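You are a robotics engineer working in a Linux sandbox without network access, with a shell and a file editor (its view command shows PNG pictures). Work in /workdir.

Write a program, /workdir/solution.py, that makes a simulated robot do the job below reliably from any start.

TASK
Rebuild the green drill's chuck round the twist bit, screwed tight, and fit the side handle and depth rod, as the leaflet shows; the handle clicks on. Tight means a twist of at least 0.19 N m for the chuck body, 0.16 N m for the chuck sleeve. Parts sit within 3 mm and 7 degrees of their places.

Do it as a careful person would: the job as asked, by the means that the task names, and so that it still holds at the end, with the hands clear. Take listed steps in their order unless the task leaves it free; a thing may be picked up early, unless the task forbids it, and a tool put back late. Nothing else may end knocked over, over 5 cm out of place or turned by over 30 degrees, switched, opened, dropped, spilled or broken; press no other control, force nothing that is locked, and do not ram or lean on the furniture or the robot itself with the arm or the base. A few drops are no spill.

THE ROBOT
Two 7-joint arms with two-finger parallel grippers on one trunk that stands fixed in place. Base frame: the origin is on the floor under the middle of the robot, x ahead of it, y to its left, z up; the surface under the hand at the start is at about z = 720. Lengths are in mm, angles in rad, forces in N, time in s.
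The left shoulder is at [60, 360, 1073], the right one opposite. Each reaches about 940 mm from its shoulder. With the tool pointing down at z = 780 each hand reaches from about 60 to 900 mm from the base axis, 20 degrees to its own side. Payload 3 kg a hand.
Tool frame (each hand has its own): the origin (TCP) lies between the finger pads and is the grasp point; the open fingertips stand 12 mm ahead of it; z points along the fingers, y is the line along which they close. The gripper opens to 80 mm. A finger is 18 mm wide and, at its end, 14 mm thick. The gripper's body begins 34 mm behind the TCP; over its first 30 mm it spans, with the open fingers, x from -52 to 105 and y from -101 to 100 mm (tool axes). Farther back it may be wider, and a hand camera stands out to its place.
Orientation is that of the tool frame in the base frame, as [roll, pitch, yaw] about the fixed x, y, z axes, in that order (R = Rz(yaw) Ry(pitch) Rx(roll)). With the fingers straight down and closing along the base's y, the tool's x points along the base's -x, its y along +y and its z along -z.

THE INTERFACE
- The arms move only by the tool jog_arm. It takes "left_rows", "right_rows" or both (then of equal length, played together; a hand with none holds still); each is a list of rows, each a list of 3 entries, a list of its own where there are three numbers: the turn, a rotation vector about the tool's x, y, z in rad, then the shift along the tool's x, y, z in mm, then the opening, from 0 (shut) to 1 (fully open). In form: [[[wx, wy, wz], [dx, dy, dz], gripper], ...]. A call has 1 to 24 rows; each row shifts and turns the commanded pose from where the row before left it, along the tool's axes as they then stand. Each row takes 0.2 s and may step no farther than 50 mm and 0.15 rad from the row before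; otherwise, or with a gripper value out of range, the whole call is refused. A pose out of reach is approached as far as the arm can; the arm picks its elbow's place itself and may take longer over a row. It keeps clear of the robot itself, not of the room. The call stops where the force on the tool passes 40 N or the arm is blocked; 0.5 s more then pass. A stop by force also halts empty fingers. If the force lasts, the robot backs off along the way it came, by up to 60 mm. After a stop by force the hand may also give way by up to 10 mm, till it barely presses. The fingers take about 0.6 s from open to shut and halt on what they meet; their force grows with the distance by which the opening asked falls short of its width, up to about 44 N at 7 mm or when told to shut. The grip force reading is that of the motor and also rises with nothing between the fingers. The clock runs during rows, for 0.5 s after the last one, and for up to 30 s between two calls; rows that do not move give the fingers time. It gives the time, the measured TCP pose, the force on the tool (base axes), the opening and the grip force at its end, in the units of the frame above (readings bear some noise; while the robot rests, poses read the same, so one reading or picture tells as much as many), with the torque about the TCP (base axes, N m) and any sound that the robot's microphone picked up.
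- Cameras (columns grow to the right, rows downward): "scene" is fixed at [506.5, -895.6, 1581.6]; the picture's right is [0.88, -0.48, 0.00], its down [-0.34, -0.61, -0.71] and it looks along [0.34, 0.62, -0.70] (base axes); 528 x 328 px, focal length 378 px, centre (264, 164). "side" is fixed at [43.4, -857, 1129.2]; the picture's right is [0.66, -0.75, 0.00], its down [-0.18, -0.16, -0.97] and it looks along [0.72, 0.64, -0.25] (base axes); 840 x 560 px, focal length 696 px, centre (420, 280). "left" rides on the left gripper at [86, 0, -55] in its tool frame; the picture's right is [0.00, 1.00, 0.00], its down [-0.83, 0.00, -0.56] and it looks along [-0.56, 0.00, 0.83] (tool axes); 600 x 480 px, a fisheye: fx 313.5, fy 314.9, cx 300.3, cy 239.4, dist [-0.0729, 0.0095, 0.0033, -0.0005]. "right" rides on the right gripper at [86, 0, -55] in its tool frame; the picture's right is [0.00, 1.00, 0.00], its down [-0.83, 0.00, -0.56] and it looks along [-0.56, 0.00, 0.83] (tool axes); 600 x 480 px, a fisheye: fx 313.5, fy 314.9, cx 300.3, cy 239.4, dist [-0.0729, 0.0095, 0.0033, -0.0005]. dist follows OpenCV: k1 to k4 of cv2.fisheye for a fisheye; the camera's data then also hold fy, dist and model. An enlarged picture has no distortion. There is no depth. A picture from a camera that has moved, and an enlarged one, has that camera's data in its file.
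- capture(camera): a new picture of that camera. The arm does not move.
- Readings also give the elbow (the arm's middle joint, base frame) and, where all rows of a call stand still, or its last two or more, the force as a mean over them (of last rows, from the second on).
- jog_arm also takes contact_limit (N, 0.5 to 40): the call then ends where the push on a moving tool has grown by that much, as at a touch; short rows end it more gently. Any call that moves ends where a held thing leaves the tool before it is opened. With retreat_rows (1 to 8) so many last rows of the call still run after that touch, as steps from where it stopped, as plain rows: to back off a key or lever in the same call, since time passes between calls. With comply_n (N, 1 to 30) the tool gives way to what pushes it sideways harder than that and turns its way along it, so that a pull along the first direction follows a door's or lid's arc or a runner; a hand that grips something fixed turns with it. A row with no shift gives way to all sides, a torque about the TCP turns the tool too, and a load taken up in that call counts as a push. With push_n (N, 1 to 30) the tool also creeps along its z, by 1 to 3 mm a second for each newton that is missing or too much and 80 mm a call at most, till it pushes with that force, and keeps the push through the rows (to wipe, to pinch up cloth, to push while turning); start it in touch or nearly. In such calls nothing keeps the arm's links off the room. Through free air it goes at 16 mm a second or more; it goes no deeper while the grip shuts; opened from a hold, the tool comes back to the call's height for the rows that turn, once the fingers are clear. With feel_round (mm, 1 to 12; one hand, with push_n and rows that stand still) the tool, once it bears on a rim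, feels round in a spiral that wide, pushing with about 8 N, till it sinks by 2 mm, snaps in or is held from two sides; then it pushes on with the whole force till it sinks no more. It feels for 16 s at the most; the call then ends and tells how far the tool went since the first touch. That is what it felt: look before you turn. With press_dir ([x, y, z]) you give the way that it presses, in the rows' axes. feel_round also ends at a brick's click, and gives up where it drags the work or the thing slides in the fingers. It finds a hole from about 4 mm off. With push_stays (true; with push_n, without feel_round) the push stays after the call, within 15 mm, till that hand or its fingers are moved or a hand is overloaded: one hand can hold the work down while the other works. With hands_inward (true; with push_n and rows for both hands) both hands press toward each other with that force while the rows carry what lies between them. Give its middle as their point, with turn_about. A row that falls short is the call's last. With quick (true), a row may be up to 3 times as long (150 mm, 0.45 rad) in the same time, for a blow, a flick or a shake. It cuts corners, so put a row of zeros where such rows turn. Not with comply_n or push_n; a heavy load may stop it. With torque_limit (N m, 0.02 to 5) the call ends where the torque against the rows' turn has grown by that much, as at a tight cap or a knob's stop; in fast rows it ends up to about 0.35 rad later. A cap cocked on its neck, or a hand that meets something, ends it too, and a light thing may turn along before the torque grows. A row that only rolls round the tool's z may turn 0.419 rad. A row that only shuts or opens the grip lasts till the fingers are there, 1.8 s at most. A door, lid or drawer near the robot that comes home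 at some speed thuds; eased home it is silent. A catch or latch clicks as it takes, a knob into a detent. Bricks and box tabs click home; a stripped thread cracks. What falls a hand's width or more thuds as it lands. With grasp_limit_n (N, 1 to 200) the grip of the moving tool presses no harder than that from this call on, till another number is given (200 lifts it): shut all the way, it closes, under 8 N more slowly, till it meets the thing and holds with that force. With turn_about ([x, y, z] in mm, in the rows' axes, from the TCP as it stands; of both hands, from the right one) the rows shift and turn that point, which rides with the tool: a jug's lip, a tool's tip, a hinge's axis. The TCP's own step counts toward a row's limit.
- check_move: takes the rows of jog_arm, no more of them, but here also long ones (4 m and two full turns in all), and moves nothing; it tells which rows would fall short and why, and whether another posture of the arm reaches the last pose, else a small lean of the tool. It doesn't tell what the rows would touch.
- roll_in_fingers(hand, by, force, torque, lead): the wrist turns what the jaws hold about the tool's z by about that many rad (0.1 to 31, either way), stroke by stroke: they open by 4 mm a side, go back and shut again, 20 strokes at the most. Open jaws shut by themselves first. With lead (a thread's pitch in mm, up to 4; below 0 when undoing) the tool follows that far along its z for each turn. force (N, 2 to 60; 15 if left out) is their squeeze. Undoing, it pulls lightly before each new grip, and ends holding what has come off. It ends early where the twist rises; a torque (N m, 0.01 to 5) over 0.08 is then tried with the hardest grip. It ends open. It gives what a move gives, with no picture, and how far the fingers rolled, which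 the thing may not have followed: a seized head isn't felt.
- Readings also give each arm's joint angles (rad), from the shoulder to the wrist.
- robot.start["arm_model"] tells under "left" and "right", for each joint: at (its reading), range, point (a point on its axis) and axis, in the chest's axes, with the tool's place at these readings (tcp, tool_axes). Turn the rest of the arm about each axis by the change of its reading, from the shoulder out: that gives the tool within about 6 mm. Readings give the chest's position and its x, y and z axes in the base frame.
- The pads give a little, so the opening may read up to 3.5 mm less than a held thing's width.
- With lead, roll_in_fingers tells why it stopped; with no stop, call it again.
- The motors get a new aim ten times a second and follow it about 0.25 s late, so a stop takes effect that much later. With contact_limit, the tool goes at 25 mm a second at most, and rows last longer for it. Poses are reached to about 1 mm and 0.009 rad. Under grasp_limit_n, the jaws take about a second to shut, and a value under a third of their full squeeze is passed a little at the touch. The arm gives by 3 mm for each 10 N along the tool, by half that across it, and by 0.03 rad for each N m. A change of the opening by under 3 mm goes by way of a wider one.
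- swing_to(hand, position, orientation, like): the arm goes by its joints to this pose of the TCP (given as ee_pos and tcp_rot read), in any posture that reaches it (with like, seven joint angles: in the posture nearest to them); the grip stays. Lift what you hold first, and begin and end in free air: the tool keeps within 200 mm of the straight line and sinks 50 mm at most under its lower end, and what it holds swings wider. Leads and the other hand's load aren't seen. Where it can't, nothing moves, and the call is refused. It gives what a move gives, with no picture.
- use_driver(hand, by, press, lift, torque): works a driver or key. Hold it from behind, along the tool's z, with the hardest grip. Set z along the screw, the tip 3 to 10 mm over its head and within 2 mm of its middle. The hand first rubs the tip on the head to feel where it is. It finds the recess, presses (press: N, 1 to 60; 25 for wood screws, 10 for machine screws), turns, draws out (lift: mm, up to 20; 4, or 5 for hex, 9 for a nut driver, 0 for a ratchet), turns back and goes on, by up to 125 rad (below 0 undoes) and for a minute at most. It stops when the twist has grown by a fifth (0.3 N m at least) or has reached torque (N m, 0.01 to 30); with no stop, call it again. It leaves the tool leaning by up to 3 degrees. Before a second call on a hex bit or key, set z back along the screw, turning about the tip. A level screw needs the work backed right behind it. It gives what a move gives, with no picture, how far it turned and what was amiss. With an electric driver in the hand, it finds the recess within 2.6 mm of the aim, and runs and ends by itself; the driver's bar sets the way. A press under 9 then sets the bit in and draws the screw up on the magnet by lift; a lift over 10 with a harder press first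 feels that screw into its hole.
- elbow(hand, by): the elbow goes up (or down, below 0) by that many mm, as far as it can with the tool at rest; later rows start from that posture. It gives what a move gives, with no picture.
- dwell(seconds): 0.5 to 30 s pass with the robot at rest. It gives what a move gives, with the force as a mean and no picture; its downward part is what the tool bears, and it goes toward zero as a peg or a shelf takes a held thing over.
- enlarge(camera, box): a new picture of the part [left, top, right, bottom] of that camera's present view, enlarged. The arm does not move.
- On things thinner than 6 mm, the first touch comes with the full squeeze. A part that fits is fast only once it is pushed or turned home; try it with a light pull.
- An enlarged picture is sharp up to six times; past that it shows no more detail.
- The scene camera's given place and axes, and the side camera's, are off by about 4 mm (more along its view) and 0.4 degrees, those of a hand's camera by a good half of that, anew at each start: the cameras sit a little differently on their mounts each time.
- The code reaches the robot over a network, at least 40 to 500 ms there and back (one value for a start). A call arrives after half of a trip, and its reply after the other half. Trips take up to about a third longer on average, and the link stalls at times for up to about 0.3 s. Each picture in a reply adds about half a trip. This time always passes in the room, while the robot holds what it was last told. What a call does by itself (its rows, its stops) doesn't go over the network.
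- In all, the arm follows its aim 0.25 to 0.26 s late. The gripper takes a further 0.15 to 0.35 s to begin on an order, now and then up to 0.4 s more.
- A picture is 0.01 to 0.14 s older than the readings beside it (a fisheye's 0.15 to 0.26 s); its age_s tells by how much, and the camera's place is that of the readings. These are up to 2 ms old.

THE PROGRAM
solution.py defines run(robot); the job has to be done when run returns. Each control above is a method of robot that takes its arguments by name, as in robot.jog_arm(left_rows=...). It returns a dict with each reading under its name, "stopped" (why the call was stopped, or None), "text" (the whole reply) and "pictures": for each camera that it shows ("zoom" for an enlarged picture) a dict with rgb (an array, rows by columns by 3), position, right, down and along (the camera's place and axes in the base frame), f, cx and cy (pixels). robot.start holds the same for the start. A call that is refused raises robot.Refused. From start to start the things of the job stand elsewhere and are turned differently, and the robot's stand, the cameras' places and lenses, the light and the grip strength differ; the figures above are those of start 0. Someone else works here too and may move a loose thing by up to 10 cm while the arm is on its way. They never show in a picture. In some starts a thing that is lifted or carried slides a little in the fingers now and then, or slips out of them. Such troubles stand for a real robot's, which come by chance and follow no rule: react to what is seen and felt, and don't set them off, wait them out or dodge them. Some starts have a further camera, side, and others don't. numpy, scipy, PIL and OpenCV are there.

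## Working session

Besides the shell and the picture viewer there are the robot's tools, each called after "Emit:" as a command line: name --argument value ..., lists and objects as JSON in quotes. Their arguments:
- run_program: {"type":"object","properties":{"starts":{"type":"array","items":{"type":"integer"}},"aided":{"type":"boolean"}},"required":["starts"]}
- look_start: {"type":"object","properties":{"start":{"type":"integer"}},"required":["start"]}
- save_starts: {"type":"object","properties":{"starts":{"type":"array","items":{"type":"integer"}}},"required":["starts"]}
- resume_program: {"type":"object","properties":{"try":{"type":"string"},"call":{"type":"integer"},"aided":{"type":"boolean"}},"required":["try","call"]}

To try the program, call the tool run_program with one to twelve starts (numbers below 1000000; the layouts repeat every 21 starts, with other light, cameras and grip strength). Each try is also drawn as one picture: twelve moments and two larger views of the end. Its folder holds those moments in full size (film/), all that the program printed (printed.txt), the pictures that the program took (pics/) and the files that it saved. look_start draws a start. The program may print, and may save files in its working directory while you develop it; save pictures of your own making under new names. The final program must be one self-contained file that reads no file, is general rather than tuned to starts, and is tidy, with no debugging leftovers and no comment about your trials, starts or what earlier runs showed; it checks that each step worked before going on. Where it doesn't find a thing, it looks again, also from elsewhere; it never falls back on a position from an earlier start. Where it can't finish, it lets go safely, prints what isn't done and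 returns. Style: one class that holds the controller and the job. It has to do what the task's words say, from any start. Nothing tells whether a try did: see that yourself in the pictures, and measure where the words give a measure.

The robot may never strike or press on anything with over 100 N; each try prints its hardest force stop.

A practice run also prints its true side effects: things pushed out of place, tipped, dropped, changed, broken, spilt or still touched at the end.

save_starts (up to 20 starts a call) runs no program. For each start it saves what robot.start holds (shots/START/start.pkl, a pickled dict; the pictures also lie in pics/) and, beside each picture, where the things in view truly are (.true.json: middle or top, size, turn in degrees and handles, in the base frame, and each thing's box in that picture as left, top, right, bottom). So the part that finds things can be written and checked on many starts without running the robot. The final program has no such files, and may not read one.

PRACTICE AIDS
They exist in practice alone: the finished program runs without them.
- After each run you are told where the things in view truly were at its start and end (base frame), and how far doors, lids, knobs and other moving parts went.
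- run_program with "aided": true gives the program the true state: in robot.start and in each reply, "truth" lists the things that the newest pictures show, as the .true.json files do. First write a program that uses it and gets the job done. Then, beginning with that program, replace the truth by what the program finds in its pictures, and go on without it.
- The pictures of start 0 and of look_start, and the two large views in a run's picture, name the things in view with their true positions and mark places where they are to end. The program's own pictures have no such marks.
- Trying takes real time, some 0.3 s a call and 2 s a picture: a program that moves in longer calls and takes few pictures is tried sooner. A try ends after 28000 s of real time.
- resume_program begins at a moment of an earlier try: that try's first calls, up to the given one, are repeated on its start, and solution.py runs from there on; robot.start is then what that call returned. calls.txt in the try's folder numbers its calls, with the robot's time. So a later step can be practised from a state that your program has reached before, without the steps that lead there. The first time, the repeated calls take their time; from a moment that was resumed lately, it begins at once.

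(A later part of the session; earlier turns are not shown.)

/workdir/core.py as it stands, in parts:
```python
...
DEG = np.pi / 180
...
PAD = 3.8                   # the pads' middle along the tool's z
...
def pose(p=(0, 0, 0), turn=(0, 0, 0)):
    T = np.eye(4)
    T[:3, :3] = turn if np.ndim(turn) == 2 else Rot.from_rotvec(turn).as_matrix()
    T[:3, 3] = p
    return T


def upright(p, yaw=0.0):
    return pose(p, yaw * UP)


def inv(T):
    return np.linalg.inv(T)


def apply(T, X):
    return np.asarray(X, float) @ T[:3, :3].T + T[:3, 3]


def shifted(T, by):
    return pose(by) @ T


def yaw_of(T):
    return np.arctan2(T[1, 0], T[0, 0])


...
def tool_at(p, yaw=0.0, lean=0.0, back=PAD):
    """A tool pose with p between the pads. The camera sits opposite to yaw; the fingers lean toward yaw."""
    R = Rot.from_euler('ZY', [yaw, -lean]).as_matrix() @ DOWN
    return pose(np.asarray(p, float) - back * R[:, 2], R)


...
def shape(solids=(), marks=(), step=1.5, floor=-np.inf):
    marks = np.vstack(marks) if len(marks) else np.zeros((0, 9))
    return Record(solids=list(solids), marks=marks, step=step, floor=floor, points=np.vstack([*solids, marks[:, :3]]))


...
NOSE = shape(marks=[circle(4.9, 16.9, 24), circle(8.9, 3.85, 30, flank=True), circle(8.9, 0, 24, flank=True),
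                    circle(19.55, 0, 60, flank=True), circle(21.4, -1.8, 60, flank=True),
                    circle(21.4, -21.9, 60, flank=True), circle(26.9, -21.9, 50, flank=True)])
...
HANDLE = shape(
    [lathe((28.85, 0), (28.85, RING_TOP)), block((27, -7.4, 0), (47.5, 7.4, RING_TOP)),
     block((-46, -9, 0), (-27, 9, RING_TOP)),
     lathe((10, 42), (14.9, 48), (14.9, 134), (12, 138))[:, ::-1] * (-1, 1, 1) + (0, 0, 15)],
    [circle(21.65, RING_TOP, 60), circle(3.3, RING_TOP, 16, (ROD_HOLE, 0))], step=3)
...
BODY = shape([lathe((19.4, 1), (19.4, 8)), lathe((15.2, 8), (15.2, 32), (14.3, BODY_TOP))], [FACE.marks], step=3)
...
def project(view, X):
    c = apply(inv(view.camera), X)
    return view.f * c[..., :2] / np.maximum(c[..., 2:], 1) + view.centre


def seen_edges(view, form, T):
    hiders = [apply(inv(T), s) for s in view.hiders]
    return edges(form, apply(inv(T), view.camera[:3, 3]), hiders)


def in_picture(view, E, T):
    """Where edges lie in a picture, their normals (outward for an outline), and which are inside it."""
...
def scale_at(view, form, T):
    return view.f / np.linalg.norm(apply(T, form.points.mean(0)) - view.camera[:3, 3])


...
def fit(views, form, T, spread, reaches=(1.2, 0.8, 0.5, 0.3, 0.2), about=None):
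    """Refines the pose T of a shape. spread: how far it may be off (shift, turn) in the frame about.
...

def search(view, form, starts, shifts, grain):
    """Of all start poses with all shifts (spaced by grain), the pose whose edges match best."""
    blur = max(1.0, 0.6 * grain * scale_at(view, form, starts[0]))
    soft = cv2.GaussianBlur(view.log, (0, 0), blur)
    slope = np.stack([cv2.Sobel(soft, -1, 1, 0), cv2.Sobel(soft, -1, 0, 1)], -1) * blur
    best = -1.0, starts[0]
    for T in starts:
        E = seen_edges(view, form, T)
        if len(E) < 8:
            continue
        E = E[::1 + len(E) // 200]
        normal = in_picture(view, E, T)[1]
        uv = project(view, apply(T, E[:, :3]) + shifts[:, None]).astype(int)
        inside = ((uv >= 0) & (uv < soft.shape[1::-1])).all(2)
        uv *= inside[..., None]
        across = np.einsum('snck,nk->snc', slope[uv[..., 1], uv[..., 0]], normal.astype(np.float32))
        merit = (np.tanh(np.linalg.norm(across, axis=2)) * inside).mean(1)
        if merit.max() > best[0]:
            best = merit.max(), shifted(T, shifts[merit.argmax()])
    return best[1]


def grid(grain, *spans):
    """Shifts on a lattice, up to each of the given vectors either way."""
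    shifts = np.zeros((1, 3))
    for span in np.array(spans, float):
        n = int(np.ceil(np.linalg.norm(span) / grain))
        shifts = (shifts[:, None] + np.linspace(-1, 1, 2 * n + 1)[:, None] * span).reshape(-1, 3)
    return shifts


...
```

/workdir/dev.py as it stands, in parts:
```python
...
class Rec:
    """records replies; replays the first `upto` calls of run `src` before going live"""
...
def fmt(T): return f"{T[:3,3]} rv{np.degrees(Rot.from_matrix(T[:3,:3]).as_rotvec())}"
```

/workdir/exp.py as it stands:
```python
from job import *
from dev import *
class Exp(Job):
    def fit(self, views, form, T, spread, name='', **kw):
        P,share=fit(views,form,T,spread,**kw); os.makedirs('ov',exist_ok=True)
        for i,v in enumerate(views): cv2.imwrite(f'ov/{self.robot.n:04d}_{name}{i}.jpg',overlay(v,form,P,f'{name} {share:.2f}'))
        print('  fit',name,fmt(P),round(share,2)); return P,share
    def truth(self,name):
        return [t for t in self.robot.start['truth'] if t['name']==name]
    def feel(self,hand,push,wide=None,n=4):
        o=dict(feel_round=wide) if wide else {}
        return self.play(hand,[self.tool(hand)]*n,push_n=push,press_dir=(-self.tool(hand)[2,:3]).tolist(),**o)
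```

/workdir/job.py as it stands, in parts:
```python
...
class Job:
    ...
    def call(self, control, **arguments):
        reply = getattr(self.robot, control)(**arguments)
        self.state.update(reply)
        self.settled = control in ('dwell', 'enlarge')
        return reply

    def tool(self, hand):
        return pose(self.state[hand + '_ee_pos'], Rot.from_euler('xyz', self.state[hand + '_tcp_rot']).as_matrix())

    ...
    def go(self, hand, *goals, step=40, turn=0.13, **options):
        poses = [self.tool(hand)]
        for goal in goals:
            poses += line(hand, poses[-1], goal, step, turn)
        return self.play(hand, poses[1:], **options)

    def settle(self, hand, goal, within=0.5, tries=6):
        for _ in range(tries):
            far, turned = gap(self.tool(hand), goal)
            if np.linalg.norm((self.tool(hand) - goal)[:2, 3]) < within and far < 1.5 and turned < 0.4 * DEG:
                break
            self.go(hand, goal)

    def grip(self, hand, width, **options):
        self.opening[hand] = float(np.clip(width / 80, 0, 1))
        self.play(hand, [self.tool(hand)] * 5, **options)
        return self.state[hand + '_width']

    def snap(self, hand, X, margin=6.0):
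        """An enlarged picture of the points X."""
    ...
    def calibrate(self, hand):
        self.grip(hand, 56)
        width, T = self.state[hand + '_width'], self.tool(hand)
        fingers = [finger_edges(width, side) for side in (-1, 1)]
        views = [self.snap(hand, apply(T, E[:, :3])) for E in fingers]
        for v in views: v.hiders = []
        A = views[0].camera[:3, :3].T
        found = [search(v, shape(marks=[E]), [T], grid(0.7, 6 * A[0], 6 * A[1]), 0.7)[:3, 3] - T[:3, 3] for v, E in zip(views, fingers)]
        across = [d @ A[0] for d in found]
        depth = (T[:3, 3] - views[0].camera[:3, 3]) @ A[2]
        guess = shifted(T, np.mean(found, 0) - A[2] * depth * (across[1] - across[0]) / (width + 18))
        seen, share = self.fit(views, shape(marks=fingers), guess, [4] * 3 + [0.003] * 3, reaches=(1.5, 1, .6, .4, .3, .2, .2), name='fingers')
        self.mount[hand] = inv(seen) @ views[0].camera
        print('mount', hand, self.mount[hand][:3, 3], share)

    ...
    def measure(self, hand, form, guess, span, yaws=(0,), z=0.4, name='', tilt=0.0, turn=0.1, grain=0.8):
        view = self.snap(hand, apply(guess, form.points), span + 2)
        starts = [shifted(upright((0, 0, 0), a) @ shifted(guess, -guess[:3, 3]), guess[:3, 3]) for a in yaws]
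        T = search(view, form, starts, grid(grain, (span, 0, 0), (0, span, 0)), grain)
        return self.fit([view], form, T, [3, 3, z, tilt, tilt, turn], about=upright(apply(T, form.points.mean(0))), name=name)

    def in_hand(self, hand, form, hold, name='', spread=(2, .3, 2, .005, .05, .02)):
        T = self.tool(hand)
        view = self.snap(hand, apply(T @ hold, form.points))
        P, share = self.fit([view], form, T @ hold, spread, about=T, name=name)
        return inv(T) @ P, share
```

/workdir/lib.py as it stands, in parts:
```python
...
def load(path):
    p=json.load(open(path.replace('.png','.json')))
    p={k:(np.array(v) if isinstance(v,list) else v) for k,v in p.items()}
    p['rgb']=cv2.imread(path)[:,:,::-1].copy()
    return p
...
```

View /workdir/tmp/m.png

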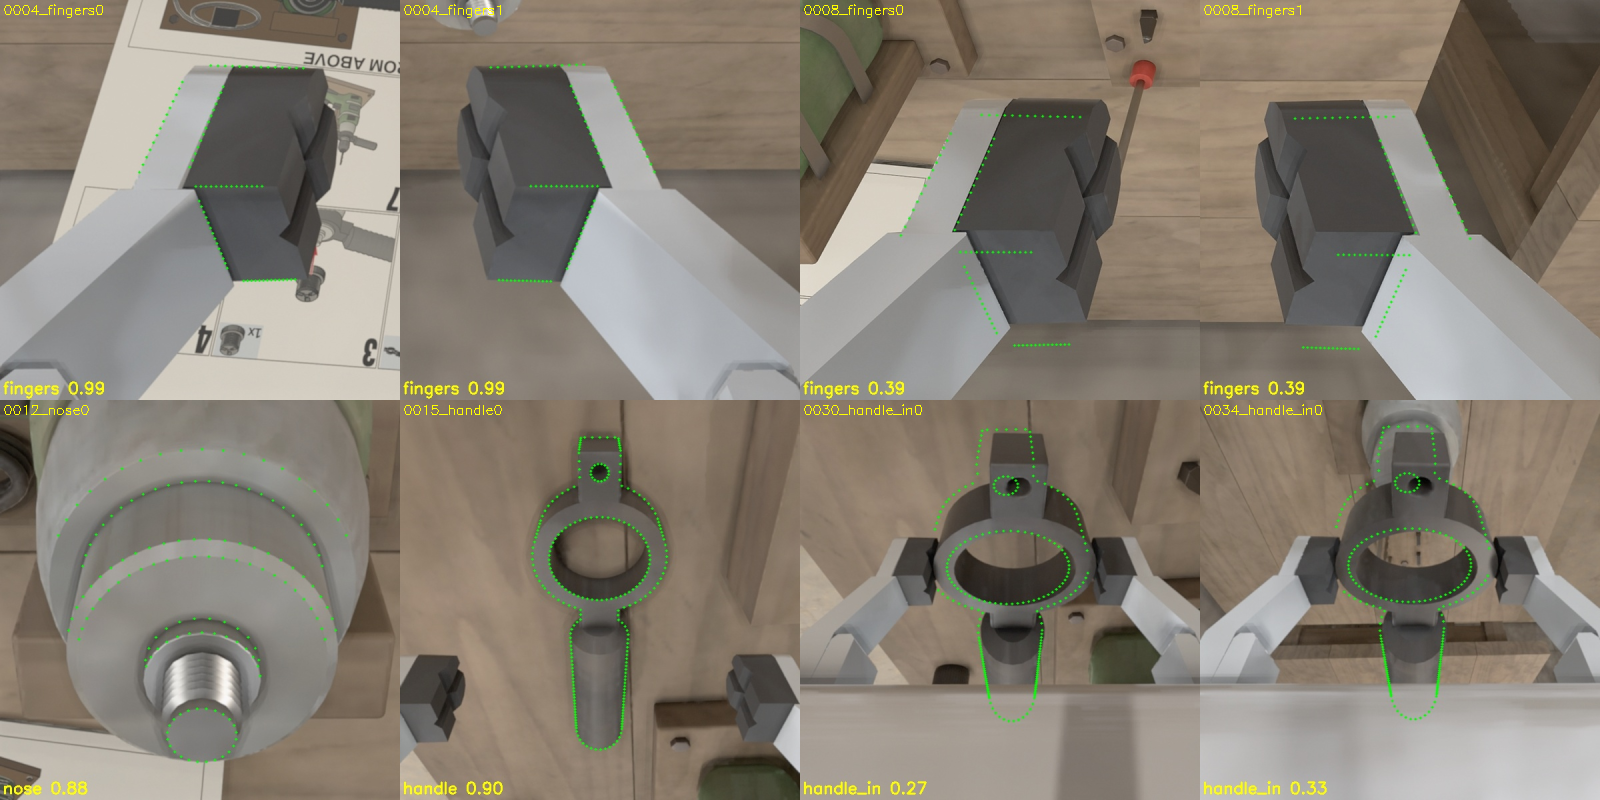

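```bash
cd /workdir; ls runs runs/009_start14 runs/009_start14/ov; cat runs/009_start14/printed.txt | cut -c1-260; ls start0/pics; cat ef.py | tail -40
```

```text
runs:
002_start0
003_start1
004_start1
005_start18
006_start18
007_start3
008_start3
009_start14

runs/009_start14:
calls.txt
film
film.png
ov
pics
printed.txt
rec
solution.py

runs/009_start14/ov:
0004_fingers0.jpg
0004_fingers1.jpg
0008_fingers0.jpg
0008_fingers1.jpg
0012_nose0.jpg
0015_handle0.jpg
0030_handle_in0.jpg
0034_handle_in0.jpg
#1 t=2.0 jog_arm {'right_rows': 5} p=[597.0, -233.4, 1149.6] F=[-0.1, 0.1, 0.1] M=[0.03, 0.0, 0.03] w=56.1 
  fit fingers [ 596.3  -234.   1150.24] rv[   0.09 -179.89    0.14] 0.99
mount right [ 84.9   0.6 -54.2] 0.9880952
#5 t=5.7 jog_arm {'left_rows': 5} p=[467.2, 212.8, 1079.4] F=[0.0, -0.7, 0.2] M=[0.01, -0.02, 0.02] w=55.9 
  fit fingers [ 466.79  211.11 1086.75] rv[  -0.07 -179.98   -0.21] 0.39
mount left [ 85.1    1.67 -47.63] 0.38863719
#9 t=9.3 jog_arm {'right_rows': 5} p=[597.0, -233.4, 1149.6] F=[-0.5, 0.2, -0.9] M=[0.02, -0.02, -0.01] w=80.0 
#10 t=11.6 jog_arm {'right_rows': 8} p=[780.2, -129.7, 1003.3] F=[0.4, 0.6, -0.5] M=[0.01, 0.02, 0.01] w=80.0 
  fit nose [ 780.41 -129.72  939.95] rv[  0.   0. -90.] 0.88
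#13 t=17.8 jog_arm {'right_rows': 21} p=[690.7, 73.1, 806.5] F=[0.0, -0.1, 0.6] M=[0.02, -0.01, -0.02] w=80.0 
  fit handle [692.02  72.1  719.38] rv[ 0.    0.   85.88] 0.9
#16 t=20.1 jog_arm {'right_rows': 1} p=[692.4, 71.2, 771.8] F=[1.1, -0.4, 0.1] M=[0.0, 0.0, 0.0] w=80.0 
#17 t=20.9 jog_arm {'right_rows': 1} p=[691.9, 72.7, 770.3] F=[-0.4, -0.5, 0.7] M=[-0.02, -0.04, -0.03] w=80.0 
#18 t=21.6 jog_arm {'right_rows': 1} p=[692.6, 71.6, 770.4] F=[-0.6, 0.0, -0.2] M=[0.0, -0.01, 0.0] w=80.0 
#19 t=22.4 jog_arm {'right_rows': 1} p=[692.0, 72.5, 770.4] F=[0.8, 0.3, -0.6] M=[0.01, 0.04, 0.02] w=80.0 
#20 t=23.6 jog_arm {'right_rows': 3} p=[693.5, 73.3, 740.6] F=[-0.4, -0.2, 7.4] M=[0.02, -0.6, 0.02] w=80.0 
#21 t=24.4 jog_arm {'right_rows': 1} p=[693.7, 73.8, 739.9] F=[-1.5, -0.4, 13.8] M=[0.07, -1.13, 0.02] w=80.0 
#22 t=25.1 jog_arm {'right_rows': 1} p=[693.8, 73.7, 740.2] F=[-1.1, 0.4, 19.8] M=[0.21, -1.62, 0.02] w=80.0 
#23 t=26.0 jog_arm {'right_rows': 1} p=[693.4, 73.5, 739.9] F=[-0.8, 0.8, 25.2] M=[0.15, -2.07, 0.06] w=80.0 
#24 t=26.8 jog_arm {'right_rows': 1} p=[693.7, 73.3, 740.4] F=[-1.7, 0.7, 31.7] M=[0.22, -2.61, 0.1] w=80.0 
#25 t=27.6 jog_arm {'right_rows': 1} p=[693.6, 73.2, 740.2] F=[-0.6, 2.4, 37.3] M=[0.29, -3.01, 0.12] w=80.0 
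#26 t=28.5 jog_arm {'right_rows': 1} p=[695.3, 74.2, 739.7] F=[0.8, 0.3, 0.6] M=[0.0, 0.0, -0.01] w=80.0 stops so far: 1, the hardest at 43 N | stopped in row 1 (right hand): the force on the tool passed its limit at 43 N (the readings are from after the stop)
#27 t=30.5 jog_arm {'right_rows': 5} p=[694.5, 73.9, 741.1] F=[0.2, 1.1, 2.6] M=[0.02, -0.03, 0.03] w=57.5 stops so far: 1, the hardest at 43 N
#28 t=31.6 jog_arm {'right_rows': 2} p=[695.0, 72.7, 799.1] F=[0.0, 0.8, -0.3] M=[0.07, 0.0, 0.0] w=57.5 stops so far: 1, the hardest at 43 N
[ 1.97 -2.34 21.72] rv[178.99   0.45   0.45]
  fit handle_in [692.44  71.27 777.22] rv[ 0.95 -0.22 86.09] 0.27
[ 1.88 -2.26 21.87] rv[179.01   0.04  -0.35]
#31 t=38.3 jog_arm {'right_rows': 24} p=[666.5, -80.1, 997.1] F=[0.8, -0.1, -1.1] M=[-0.05, 0.09, 0.0] w=57.5 stops so far: 1, the hardest at 43 N
#32 t=40.8 jog_arm {'right_rows': 9} p=[778.2, -128.9, 996.0] F=[0.3, -0.5, -1.9] M=[-0.05, 0.04, 0.0] w=57.5 stops so far: 1, the hardest at 43 N
  fit handle_in [ 780.39 -127.76  974.51] rv[ -0.22  -0.34 -90.16] 0.33
[ 1.28 -2.16 21.49] rv[179.03  -0.03  -0.56]
seat [ 778.25 -131.01  939.44] rv[ 126.95 -126.99   -1.47]
#35 t=43.2 jog_arm {'right_rows': 3} p=[777.7, -131.4, 965.8] F=[0.1, -0.8, -0.8] M=[-0.07, -0.06, 0.0] w=57.5 stops so far: 1, the hardest at 43 N
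#36 t=44.0 jog_arm {'right_rows': 1} p=[778.7, -131.2, 965.1] F=[0.7, 0.4, -1.1] M=[-0.08, 0.02, 0.02] w=57.5 stops so far: 1, the hardest at 43 N
#37 t=47.1 jog_arm {'right_rows': 14, 'contact_limit': 6} p=[780.0, -132.5, 944.1] F=[6.1, 0.4, -3.0] M=[-0.06, -0.03, -0.01] w=57.5 stops so far: 1, the hardest at 43 N | stopped in row 13 (right hand): the force on the tool changed by as much as was asked; t
#38 t=48.5 jog_arm {'right_rows': 4, 'push_n': 10, 'press_dir': [0.0, -0.01, 1.0]} p=[780.1, -132.5, 940.2] F=[1.7, -3.4, 7.1] M=[0.12, -0.04, -0.03] w=57.5 stops so far: 1, the hardest at 43 N
#39 t=49.8 jog_arm {'right_rows': 4, 'push_n': 20, 'press_dir': [0.01, -0.01, 1.0]} p=[780.0, -132.7, 939.0] F=[-1.1, -5.8, 17.1] M=[0.12, 0.13, 0.07] w=57.5 heard: snap | stops so far: 1, the hardest at 43 N
#40 t=51.2 jog_arm {'right_rows': 4, 'push_n': 30, 'press_dir': [0.01, -0.01, 1.0]} p=[780.0, -132.7, 938.8] F=[-4.9, -5.9, 27.8] M=[0.07, 0.12, 0.02] w=57.5 stops so far: 1, the hardest at 43 N
#41 t=53.4 jog_arm {'right_rows': 8, 'contact_limit': 40} p=[780.0, -132.7, 938.8] F=[-1.6, -6.0, 17.1] M=[0.07, 0.04, 0.01] w=57.5 stops so far: 1, the hardest at 43 N
000_left.json
000_left.png
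000_right.json
000_right.png
000_scene.json
000_scene.png
000_side.json
000_side.png
            d=-np.linalg.solve(J.T@(J*w[:,None])+np.eye(len(x)),J.T@(w*r)+(x-x0)/sig)
        x=x+d*sig
    e=raw(x); k=0; rep=[]
    for q,n,w in obs:
        ee=e[k:k+len(w)]; k+=len(w); rep.append(np.median(np.abs(ee[w>0.2])) if (w>.2).any() else -1)
    return x,np.array(rep)
def draw(pairs,fn='tmp/m.png',cols=4,w=400,gain=1.):
    ims=[]
    for p,E in pairs:
        im=np.clip(p['rgb'][:,:,::-1]*gain,0,255).astype(np.uint8).copy()
        if E.shape[1]>6: E=E[E[:,6]>0]
        for u,v in proj(p,E[:,:3])-0.5:
            if abs(u)<3000 and abs(v)<3000: cv2.circle(im,(int(u*16),int(v*16)),16,(0,255,0),-1,cv2.LINE_AA,4)
        s=w/max(im.shape[:2]); im=cv2.resize(im,None,fx=s,fy=s,interpolation=cv2.INTER_AREA); c=np.zeros((w,w,3),np.uint8); c[:im.shape[0],:im.shape[1]]=im; ims.append(c)
    while len(ims)%cols: ims.append(np.zeros_like(ims[0]))
    cv2.imwrite(fn,np.vstack([np.hstack(ims[i:i+cols]) for i in range(0,len(ims),cols)]))
A0=np.array([[0,1,0],[-0.8268,0,-0.5624],[-0.5624,0,0.8268]])
def cam(p,m,pos=None,R=None):
    if pos is None: pos,R=p['p'],p['R']
    A=A0@Rot.from_rotvec(m[:3]).as_matrix().T@R.T
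    return {**p,'position':pos+R@(np.array([85.5,0,-55])+m[3:6]),'right':A[0],'down':A[1],'along':A[2]}
FP={'A': [7.91, 9.6, 10.22], 'B': [8.49, 9.41, -4.6], 'C': [9.04, 8.1, -4.82], 'D': [-8.88, 8.1, -4.87], 'E': [8.34, 14.18, 10.8], 'F': [8.21, 14.45, -5.25], 'I': [-8.46, -0.11, -4.88], 'J': [8.51, -0.01, -4.6], 'K': [5.85, -0.21, 12.33]}
def fing(w,sg):
    f=lambda k:(np.array(FP[k])+[0,w/2,0])*[1,sg,1]
    return np.vstack([seg(f(a),f(b),14,0.15) for a,b in ['AB','CD','JB','ID','KE','EF']])
def score(p,E,blur=2):
    key='G%g'%blur
    if key not in p:
        L=cv2.GaussianBlur(p['log'],(0,0),blur); gx=cv2.Sobel(L,-1,1,0)/8; gy=cv2.Sobel(L,-1,0,1)/8; p[key]=(gx,gy)
    gx,gy=p[key]; uv,t,n=normals(p,E); h,w=gx.shape[:2]
    u=np.clip(uv[:,0].astype(int),0,w-1); v=np.clip(uv[:,1].astype(int),0,h-1)
    return np.mean(np.tanh(np.linalg.norm(gx[v,u]*n[:,:1]+gy[v,u]*n[:,1:],axis=1)*blur*8))
def calib(S4,ws=(40,40,80.1,80.1)):
    Z=np.zeros(3);I=np.eye(3)
    fn=lambda x:[(cam(p,x,Z,I),fing(w,sg)) for p,w,sg in zip(S4,ws,(-1,1,-1,1))]
    for p in S4: score(p,fing(40,1),5)
    c=[np.r_[0,0,0,a*A0[0]+b*A0[1]+d*A0[2]] for a in np.arange(-4,4.1,.8) for b in np.arange(-4,4.1,.8) for d in np.arange(-8,8.1,2)]
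    x=max(c,key=lambda x:sum(score(p,E,5) for p,E in fn(x)))
    return fit(fn,x,[.003]*3+[3]*3,(16,10,6,4,3,3))
def place(E,x): return np.c_[E[:,:3]@Rz(x[3]).T+x[:3],E[:,3:6]@Rz(x[3]).T,E[:,6:]]
```

View /workdir/start0/pics/000_scene.png

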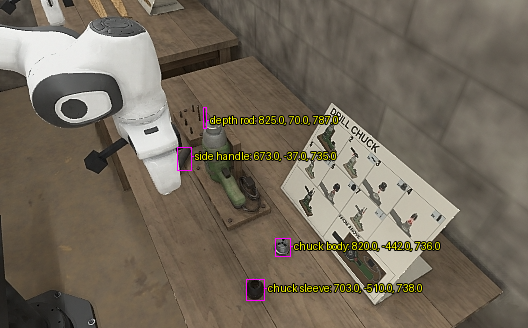

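```bash
cd /workdir; python3 - <<'E'
import re
s=open('core.py').read()
a=s.index('def search('); b=s.index('def grid(')
s=s[:a]+'''def search(views, form, starts, shifts, grain):
    """Of all start poses with all shifts (spaced by grain), the pose whose edges match best."""
    merit = np.zeros((len(starts), len(shifts)))
    for view in views:
        blur = max(1.0, 0.6 * grain * scale_at(view, form, starts[0]))
        soft = cv2.GaussianBlur(view.log, (0, 0), blur)
        slope = np.stack([cv2.Sobel(soft, -1, 1, 0), cv2.Sobel(soft, -1, 0, 1)], -1) * blur
        for i, T in enumerate(starts):
            E = seen_edges(view, form, T)
            if len(E) < 8:
                continue
            E = E[::1 + len(E) // 200]
            normal = in_picture(view, E, T)[1].astype(np.float32)
            uv = project(view, apply(T, E[:, :3]) + shifts[:, None]).astype(int)
            inside = ((uv >= 0) & (uv < soft.shape[1::-1])).all(2)
            uv *= inside[..., None]
            across = np.einsum('snck,nk->snc', slope[uv[..., 1], uv[..., 0]], normal)
            merit[i] += (np.tanh(np.linalg.norm(across, axis=2)) * inside).mean(1)
    i, k = np.unravel_index(merit.argmax(), merit.shape)
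    return shifted(starts[i], shifts[k])


'''+s[b:]
open('core.py','w').write(s)
s=open('job.py').read()
a=s.index("        found = [search"); b=s.index("        seen, share = self.fit(views")
s=s[:a]+"        guess = search(views, shape(marks=fingers), [T], grid(0.7, 5 * A[0], 5 * A[1], 7 * A[2]), 0.7)\n"+s[b:]
s=s.replace("T = search(view, form","T = search([view], form")
open('job.py','w').write(s)
E
cat > t2.py <<'E'
import sys; sys.path.insert(0,'/workdir')
from exp import *
import time
os.chdir('tmp')
j=Exp(Rec(None,'/workdir/runs/009_start14',99,save=False))
t=time.time(); j.calibrate('right'); j.calibrate('left'); print(time.time()-t)
E
python3 t2.py; python3 - <<'E'
import json,glob
for n in range(20):
    import pickle
    T={}
    for f in glob.glob(f'/workdir/shots/{n}/pics/*.true.json'):
        d=json.load(open(f))
        for t in (d if isinstance(d,list) else d.get('things',d)):
            if t['name'] in('side handle','chuck body','chuck sleeve'): T[t['name']]=(t.get('centre') or t.get('middle'),t.get('yaw'))
    print(n,T)
E
```

```text
#1 t=2.0 jog_arm {'right_rows': 5} p=[597.0, -233.4, 1149.6] F=[-0.1, 0.1, 0.1] M=[0.03, 0.0, 0.03] w=56.1 
  fit fingers [ 596.3  -234.   1150.24] rv[   0.09 -179.89    0.14] 0.99
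mount right [ 84.9   0.6 -54.2] 0.9880952
#5 t=5.7 jog_arm {'left_rows': 5} p=[467.2, 212.8, 1079.4] F=[0.0, -0.7, 0.2] M=[0.01, -0.02, 0.02] w=55.9 
  fit fingers [ 466.61  211.02 1084.63] rv[  -0.04 -179.87   -0.13] 0.97
mount left [ 85.03   1.74 -49.57] 0.9702381
2.310796022415161
0 {'side handle': ([673.0, -37.0, 735.0], -134.0), 'chuck body': ([820.0, -442.0, 736.0], 166.0), 'chuck sleeve': ([703.0, -510.0, 738.0], -21.0)}
1 {'side handle': ([691.0, 372.0, 735.0], 16.0), 'chuck body': ([725.0, -301.0, 736.0], 74.0), 'chuck sleeve': ([637.0, -168.0, 738.0], -172.0)}
2 {'side handle': ([656.0, -32.0, 735.0], -60.0), 'chuck body': ([663.0, -268.0, 736.0], 67.0), 'chuck sleeve': ([787.0, -377.0, 738.0], -50.0)}
3 {'side handle': ([669.0, 132.0, 735.0], 122.0), 'chuck body': ([656.0, -159.0, 736.0], -32.0), 'chuck sleeve': ([650.0, -300.0, 738.0], -43.0)}
4 {'side handle': ([647.0, -76.0, 735.0], -56.0), 'chuck body': ([797.0, -316.0, 736.0], 0.0), 'chuck sleeve': ([882.0, -126.0, 738.0], 10.0)}
5 {'side handle': ([696.0, 10.0, 735.0], 3.0), 'chuck body': ([698.0, -118.0, 736.0], -122.0), 'chuck sleeve': ([705.0, -438.0, 738.0], 64.0)}
6 {'side handle': ([666.0, 61.0, 735.0], 60.0), 'chuck body': ([847.0, -344.0, 736.0], -97.0), 'chuck sleeve': ([634.0, -140.0, 738.0], -134.0)}
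7 {'side handle': ([710.0, 183.0, 735.0], -86.0), 'chuck body': ([782.0, -368.0, 736.0], -106.0), 'chuck sleeve': ([666.0, -340.0, 738.0], 73.0)}
8 {'side handle': ([678.0, 209.0, 735.0], 63.0), 'chuck body': ([823.0, -383.0, 736.0], -3.0), 'chuck sleeve': ([698.0, 24.0, 738.0], -74.0)}
9 {'side handle': ([633.0, 77.0, 735.0], 51.0), 'chuck body': ([702.0, -247.0, 736.0], 17.0), 'chuck sleeve': ([637.0, -434.0, 738.0], 91.0)}
10 {'side handle': ([665.0, -21.0, 735.0], -88.0), 'chuck body': ([709.0, -385.0, 736.0], -148.0), 'chuck sleeve': ([679.0, -170.0, 738.0], -172.0)}
11 {'side handle': ([686.0, 201.0, 735.0], 80.0), 'chuck body': ([625.0, -143.0, 736.0], 52.0), 'chuck sleeve': ([701.0, -424.0, 738.0], -42.0)}
12 {'side handle': ([636.0, -136.0, 735.0], 127.0), 'chuck body': ([753.0, -532.0, 736.0], 97.0), 'chuck sleeve': ([594.0, -376.0, 738.0], -44.0)}
13 {'side handle': ([660.0, 17.0, 735.0], 107.0), 'chuck body': ([631.0, -243.0, 736.0], -27.0), 'chuck sleeve': ([757.0, -411.0, 738.0], -129.0)}
14 {'side handle': ([689.0, 27.0, 735.0], 86.0), 'chuck body': ([740.0, -367.0, 736.0], 119.0), 'chuck sleeve': ([596.0, -234.0, 738.0], -113.0)}
15 {'side handle': ([665.0, 261.0, 735.0], 130.0), 'chuck body': ([701.0, -249.0, 736.0], 173.0), 'chuck sleeve': ([637.0, -325.0, 738.0], 10.0)}
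16 {'side handle': ([671.0, 128.0, 735.0], 105.0), 'chuck body': ([631.0, -190.0, 736.0], -43.0), 'chuck sleeve': ([766.0, -365.0, 738.0], -19.0)}
17 {'side handle': ([654.0, 251.0, 735.0], 164.0), 'chuck body': ([639.0, -261.0, 736.0], 17.0), 'chuck sleeve': ([789.0, -290.0, 738.0], -114.0)}
18 {'side handle': ([688.0, 287.0, 735.0], 92.0), 'chuck body': ([614.0, -33.0, 736.0], 1.0), 'chuck sleeve': ([674.0, -277.0, 738.0], 107.0)}
19 {'side handle': ([630.0, -24.0, 735.0], 120.0), 'chuck body': ([584.0, -280.0, 736.0], -53.0), 'chuck sleeve': ([779.0, -388.0, 738.0], 49.0)}
```

```bash
cd /workdir; sed -i 's/5 \* A\[0\], 5 \* A\[1\], 7 \* A\[2\]/5 * A[0], 5 * A[1], 9 * A[2]/' job.py
python3 - <<'E'
s=open('/workdir/job.py').read()
a=s.index("    def in_hand(")
s=s[:a]+'''    def in_hand(self, hand, form, hold, name='', spread=(2, .3, 2, .005, .05, .02), turns=((0,0,0),), span=4):
        T = self.tool(hand)
        view = self.snap(hand, apply(T @ hold, form.points))
        mid = pose((0, 0, PAD))
        P = search([view], form, [T @ mid @ pose(turn=t) @ inv(mid) @ hold for t in turns], grid(0.7, span * T[:3, 0], span * T[:3, 2], .7 * T[:3, 1]), 0.7)
        P, share = self.fit([view], form, P, spread, about=T, name=name)
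        return inv(T) @ P, share
'''
open('/workdir/job.py','w').write(s)
s=open('/workdir/exp.py').read()
s+='''    def tell(self,*names,cam='scene'):
        r=self.call('capture',camera=cam)
        for t in r['truth']:
            if any(n in t['name'] for n in names): print('   TRUE',{k:v for k,v in t.items() if k not in('box','boxes')})
'''
open('/workdir/exp.py','w').write(s)
E
cat > steps.py <<'E'
from exp import *
def begin(j):
    h='right'
    j.calibrate('right'); j.calibrate('left'); j.grip(h,80)
    j.go(h,tool_at((740,-130,1010)),tool_at((780,-130,1000)))
    j.D,_=j.measure(h,NOSE,upright((780,-130,940),-90*DEG),4,name='nose',z=1,turn=0)
def handle(j):
    h='right'; D=j.D
    t=j.truth('side handle')[0]; H=upright([*t['centre'][:2],720],t['yaw']*DEG)@pose((45.3,0,0))
    G=tool_at((0,0,12.5),np.pi)
    j.go(h,tool_at((650,-130,1000)),shifted(H@G,(0,0,200)),shifted(H@G,(0,0,70)))
    H,_=j.measure(h,HANDLE,H,5,np.array([-2,0,2])*DEG,name='handle')
    j.settle(h,shifted(H@G,(0,0,35))); j.go(h,H@G,step=12,contact_limit=6)
    j.grip(h,0); hold=inv(j.tool(h))@H
    j.go(h,shifted(j.tool(h),(0,0,60)))
    turns=[(0,0,a*DEG) for a in (-4,-2,0,2,4)]
    print(fmt(inv(hold))); hold,_=j.in_hand(h,HANDLE,hold,'handle_in',turns=turns); print(fmt(inv(hold)))
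    seat=D@pose((0,0,-22))
    j.go(h,shifted(j.tool(h),(0,0,200)),shifted(seat@inv(hold),(-120,0,55)),shifted(seat@inv(hold),(0,0,55)))
    hold,_=j.in_hand(h,HANDLE,hold,'handle_in',turns=turns); print(fmt(inv(hold)))
    T=seat@inv(hold); print('seat',fmt(T))
    j.go(h,shifted(T,(0,0,26)),step=15); j.settle(h,shifted(T,(0,0,26)))
    j.go(h,shifted(T,(0,0,-2)),step=2,contact_limit=6)
    j.feel(h,12); j.feel(h,20)
    j.call('dwell',seconds=1)
    j.grip(h,80); j.go(h,shifted(T,(0,0,70))); j.tell('handle')
def body(j):
    h='right'; D=j.D
    t=j.truth('chuck body')[0]; B=upright([*t['centre'][:2],720],0)
    G=tool_at((0,0,23.5))
    j.go(h,shifted(j.tool(h),(-100,0,0)),shifted(B@G,(-100,0,230)),shifted(B@G,(0,0,50)))
    B,_=j.measure(h,BODY,B,4,np.arange(0,120,8)*DEG,name='body')
    Bg=upright(B[:3,3])
    j.settle(h,shifted(Bg@G,(0,0,30))); j.go(h,Bg@G,step=12,contact_limit=6)
    j.grip(h,0); hold=inv(j.tool(h))@B
    j.go(h,shifted(j.tool(h),(0,0,60)))
    print(fmt(inv(hold))); hold,_=j.in_hand(h,BODY,hold,'body_in'); print(fmt(inv(hold)))
    top=upright(D[:3,3]+(0,0,16.9),yaw_of(j.tool(h)@hold))
    T=top@inv(hold)
    j.go(h,shifted(j.tool(h),(-100,0,180)),shifted(T,(-100,0,15)),shifted(T,(0,0,15)))
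    j.go(h,shifted(T,(0,0,4)),step=5); j.settle(h,shifted(T,(0,0,4))); print('touch would be',fmt(T))
    j.go(h,shifted(T,(0,0,-13)),step=1,contact_limit=4)
    j.tell('body',cam='right')
E
cat > solution.py <<'E'
import sys; sys.path.insert(0,'/workdir')
from steps import *
def run(robot):
    j=Exp(Rec(robot)); h='right'
    begin(j); handle(j); body(j)
    j.feel(h,6)
    j.tell('body',cam='right')
    for i in range(12):
        r=j.call('roll_in_fingers',hand=h,by=3.14,force=15,torque=0.22,lead=1.5)
        j.tell('body',cam='right')
        if 'twist' in r['text']: break
E
```

```text
(no output)
```

Emit:
run_program --starts '[0]' --aided true

```text
start 0: the program ran to its end; ended at 335 s after 80 calls; force stops 0; side effects: none; picture: runs/010_start0/film.png
truly, at the start (base frame, mm): chuck jaw middle [775.0, 181.0, 761.0], turned -90.0 degrees; chuck jaw middle [775.0, 131.0, 761.0], turned -90.0 degrees; chuck jaw middle [775.0, 81.0, 761.0], turned -90.0 degrees; lacing twist bit middle [825.0, 130.0, 772.0], turned -90.0 degrees; depth rod middle [825.0, 70.0, 787.0], turned -90.0 degrees; side handle middle [673.0, -37.0, 735.0], turned -134.0 degrees; chuck body middle [820.0, -442.0, 736.0], turned 166.0 degrees; chuck sleeve middle [703.0, -510.0, 738.0], turned -21.0 degrees
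truly, at the end (base frame, mm): chuck jaw middle [775.0, 181.0, 761.0], turned -90.0 degrees; chuck jaw middle [775.0, 131.0, 761.0], turned -90.0 degrees; chuck jaw middle [775.0, 81.0, 761.0], turned -90.0 degrees; lacing twist bit middle [825.0, 130.0, 772.0], turned -90.0 degrees; depth rod middle [825.0, 70.0, 787.0], turned -90.0 degrees; side handle middle [780.0, -85.0, 933.0], turned -91.0 degrees; chuck body middle [780.0, -130.0, 961.0], turned 26.0 degrees; chuck sleeve middle [703.0, -510.0, 738.0], turned -21.0 degrees; spare burr middle [825.0, 190.0, 756.0], turned -90.0 degrees; drill leaflet middle [1024.0, -465.0, 853.0], turned -89.0 degrees
': 15, 'torque': 0.22, 'lead': 1.5} p=[780.7, -129.7, 979.4] F=[0.9, -0.4, 0.4] M=[0.01, -0.03, -0.01] w=47.5 fingers rolled: 3.142 | strokes: 3
#70 t=None capture {'camera': 'right'} p=None F=None M=None w=None taken
   TRUE {'name': 'chuck body', 'centre': [780.0, -130.0, 962.0], 'size': [39.0, 39.0, 33.0], 'yaw': 22.0, 'tilt': 0, 'foot_top_z': [945.0, 978.0]}
#71 t=245.4 roll_in_fingers {'hand': 'right', 'by': 3.14, 'force': 15, 'torque': 0.22, 'lead': 1.5} p=[779.7, -129.8, 978.4] F=[0.2, 0.5, -0.9] M=[0.0, 0.02, -0.02] w=47.5 fingers rolled: 3.142 | strokes: 3
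#72 t=None capture {'camera': 'right'} p=None F=None M=None w=None taken
   TRUE {'name': 'chuck body', 'centre': [780.0, -130.0, 961.0], 'size': [39.0, 39.0, 33.0], 'yaw': -157.0, 'tilt': 0, 'foot_top_z': [945.0, 978.0]}
#73 t=265.5 roll_in_fingers {'hand': 'right', 'by': 3.14, 'force': 15, 'torque': 0.22, 'lead': 1.5} p=[780.0, -129.8, 978.3] F=[0.1, -0.1, -0.1] M=[-0.02, 0.01, 0.03] w=47.6 fingers rolled: 3.142 | strokes: 3
#74 t=None capture {'camera': 'right'} p=None F=None M=None w=None taken
   TRUE {'name': 'chuck body', 'centre': [780.0, -130.0, 961.0], 'size': [39.0, 39.0, 33.0], 'yaw': 35.0, 'tilt': 0, 'foot_top_z': [944.0, 977.0]}
#75 t=287.7 roll_in_fingers {'hand': 'right', 'by': 3.14, 'force': 15, 'torque': 0.22, 'lead': 1.5} p=[779.5, -129.8, 978.5] F=[0.7, -0.9, 0.2] M=[0.0, 0.0, 0.02] w=47.5 fingers rolled: 3.142 | strokes: 3
#76 t=None capture {'camera': 'right'} p=None F=None M=None w=None taken
   TRUE {'name': 'chuck body', 'centre': [780.0, -130.0, 961.0], 'size': [39.0, 39.0, 33.0], 'yaw': 29.0, 'tilt': 0, 'foot_top_z': [944.0, 977.0]}
#77 t=310.9 roll_in_fingers {'hand': 'right', 'by': 3.14, 'force': 15, 'torque': 0.22, 'lead': 1.5} p=[780.4, -130.1, 979.2] F=[0.7, 0.5, -1.1] M=[0.0, 0.0, 0.03] w=47.5 fingers rolled: 3.142 | strokes: 3
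#78 t=None capture {'camera': 'right'} p=None F=None M=None w=None taken
   TRUE {'name': 'chuck body', 'centre': [780.0, -130.0, 961.0], 'size': [39.0, 39.0, 33.0], 'yaw': 27.0, 'tilt': 0, 'foot_top_z': [944.0, 977.0]}
#79 t=335.0 roll_in_fingers {'hand': 'right', 'by': 3.14, 'force': 15, 'torque': 0.22, 'lead': 1.5} p=[779.8, -130.6, 979.3] F=[-1.2, 1.4, 0.3] M=[0.01, 0.04, 0.02] w=47.5 fingers rolled: 3.142 | strokes: 3
#80 t=None capture {'camera': 'right'} p=None F=None M=None w=None taken
   TRUE {'name': 'chuck body', 'centre': [780.0, -130.0, 961.0], 'size': [39.0, 39.0, 33.0], 'yaw': 26.0, 'tilt': 0, 'foot_top_z': [944.0, 977.0]}
```

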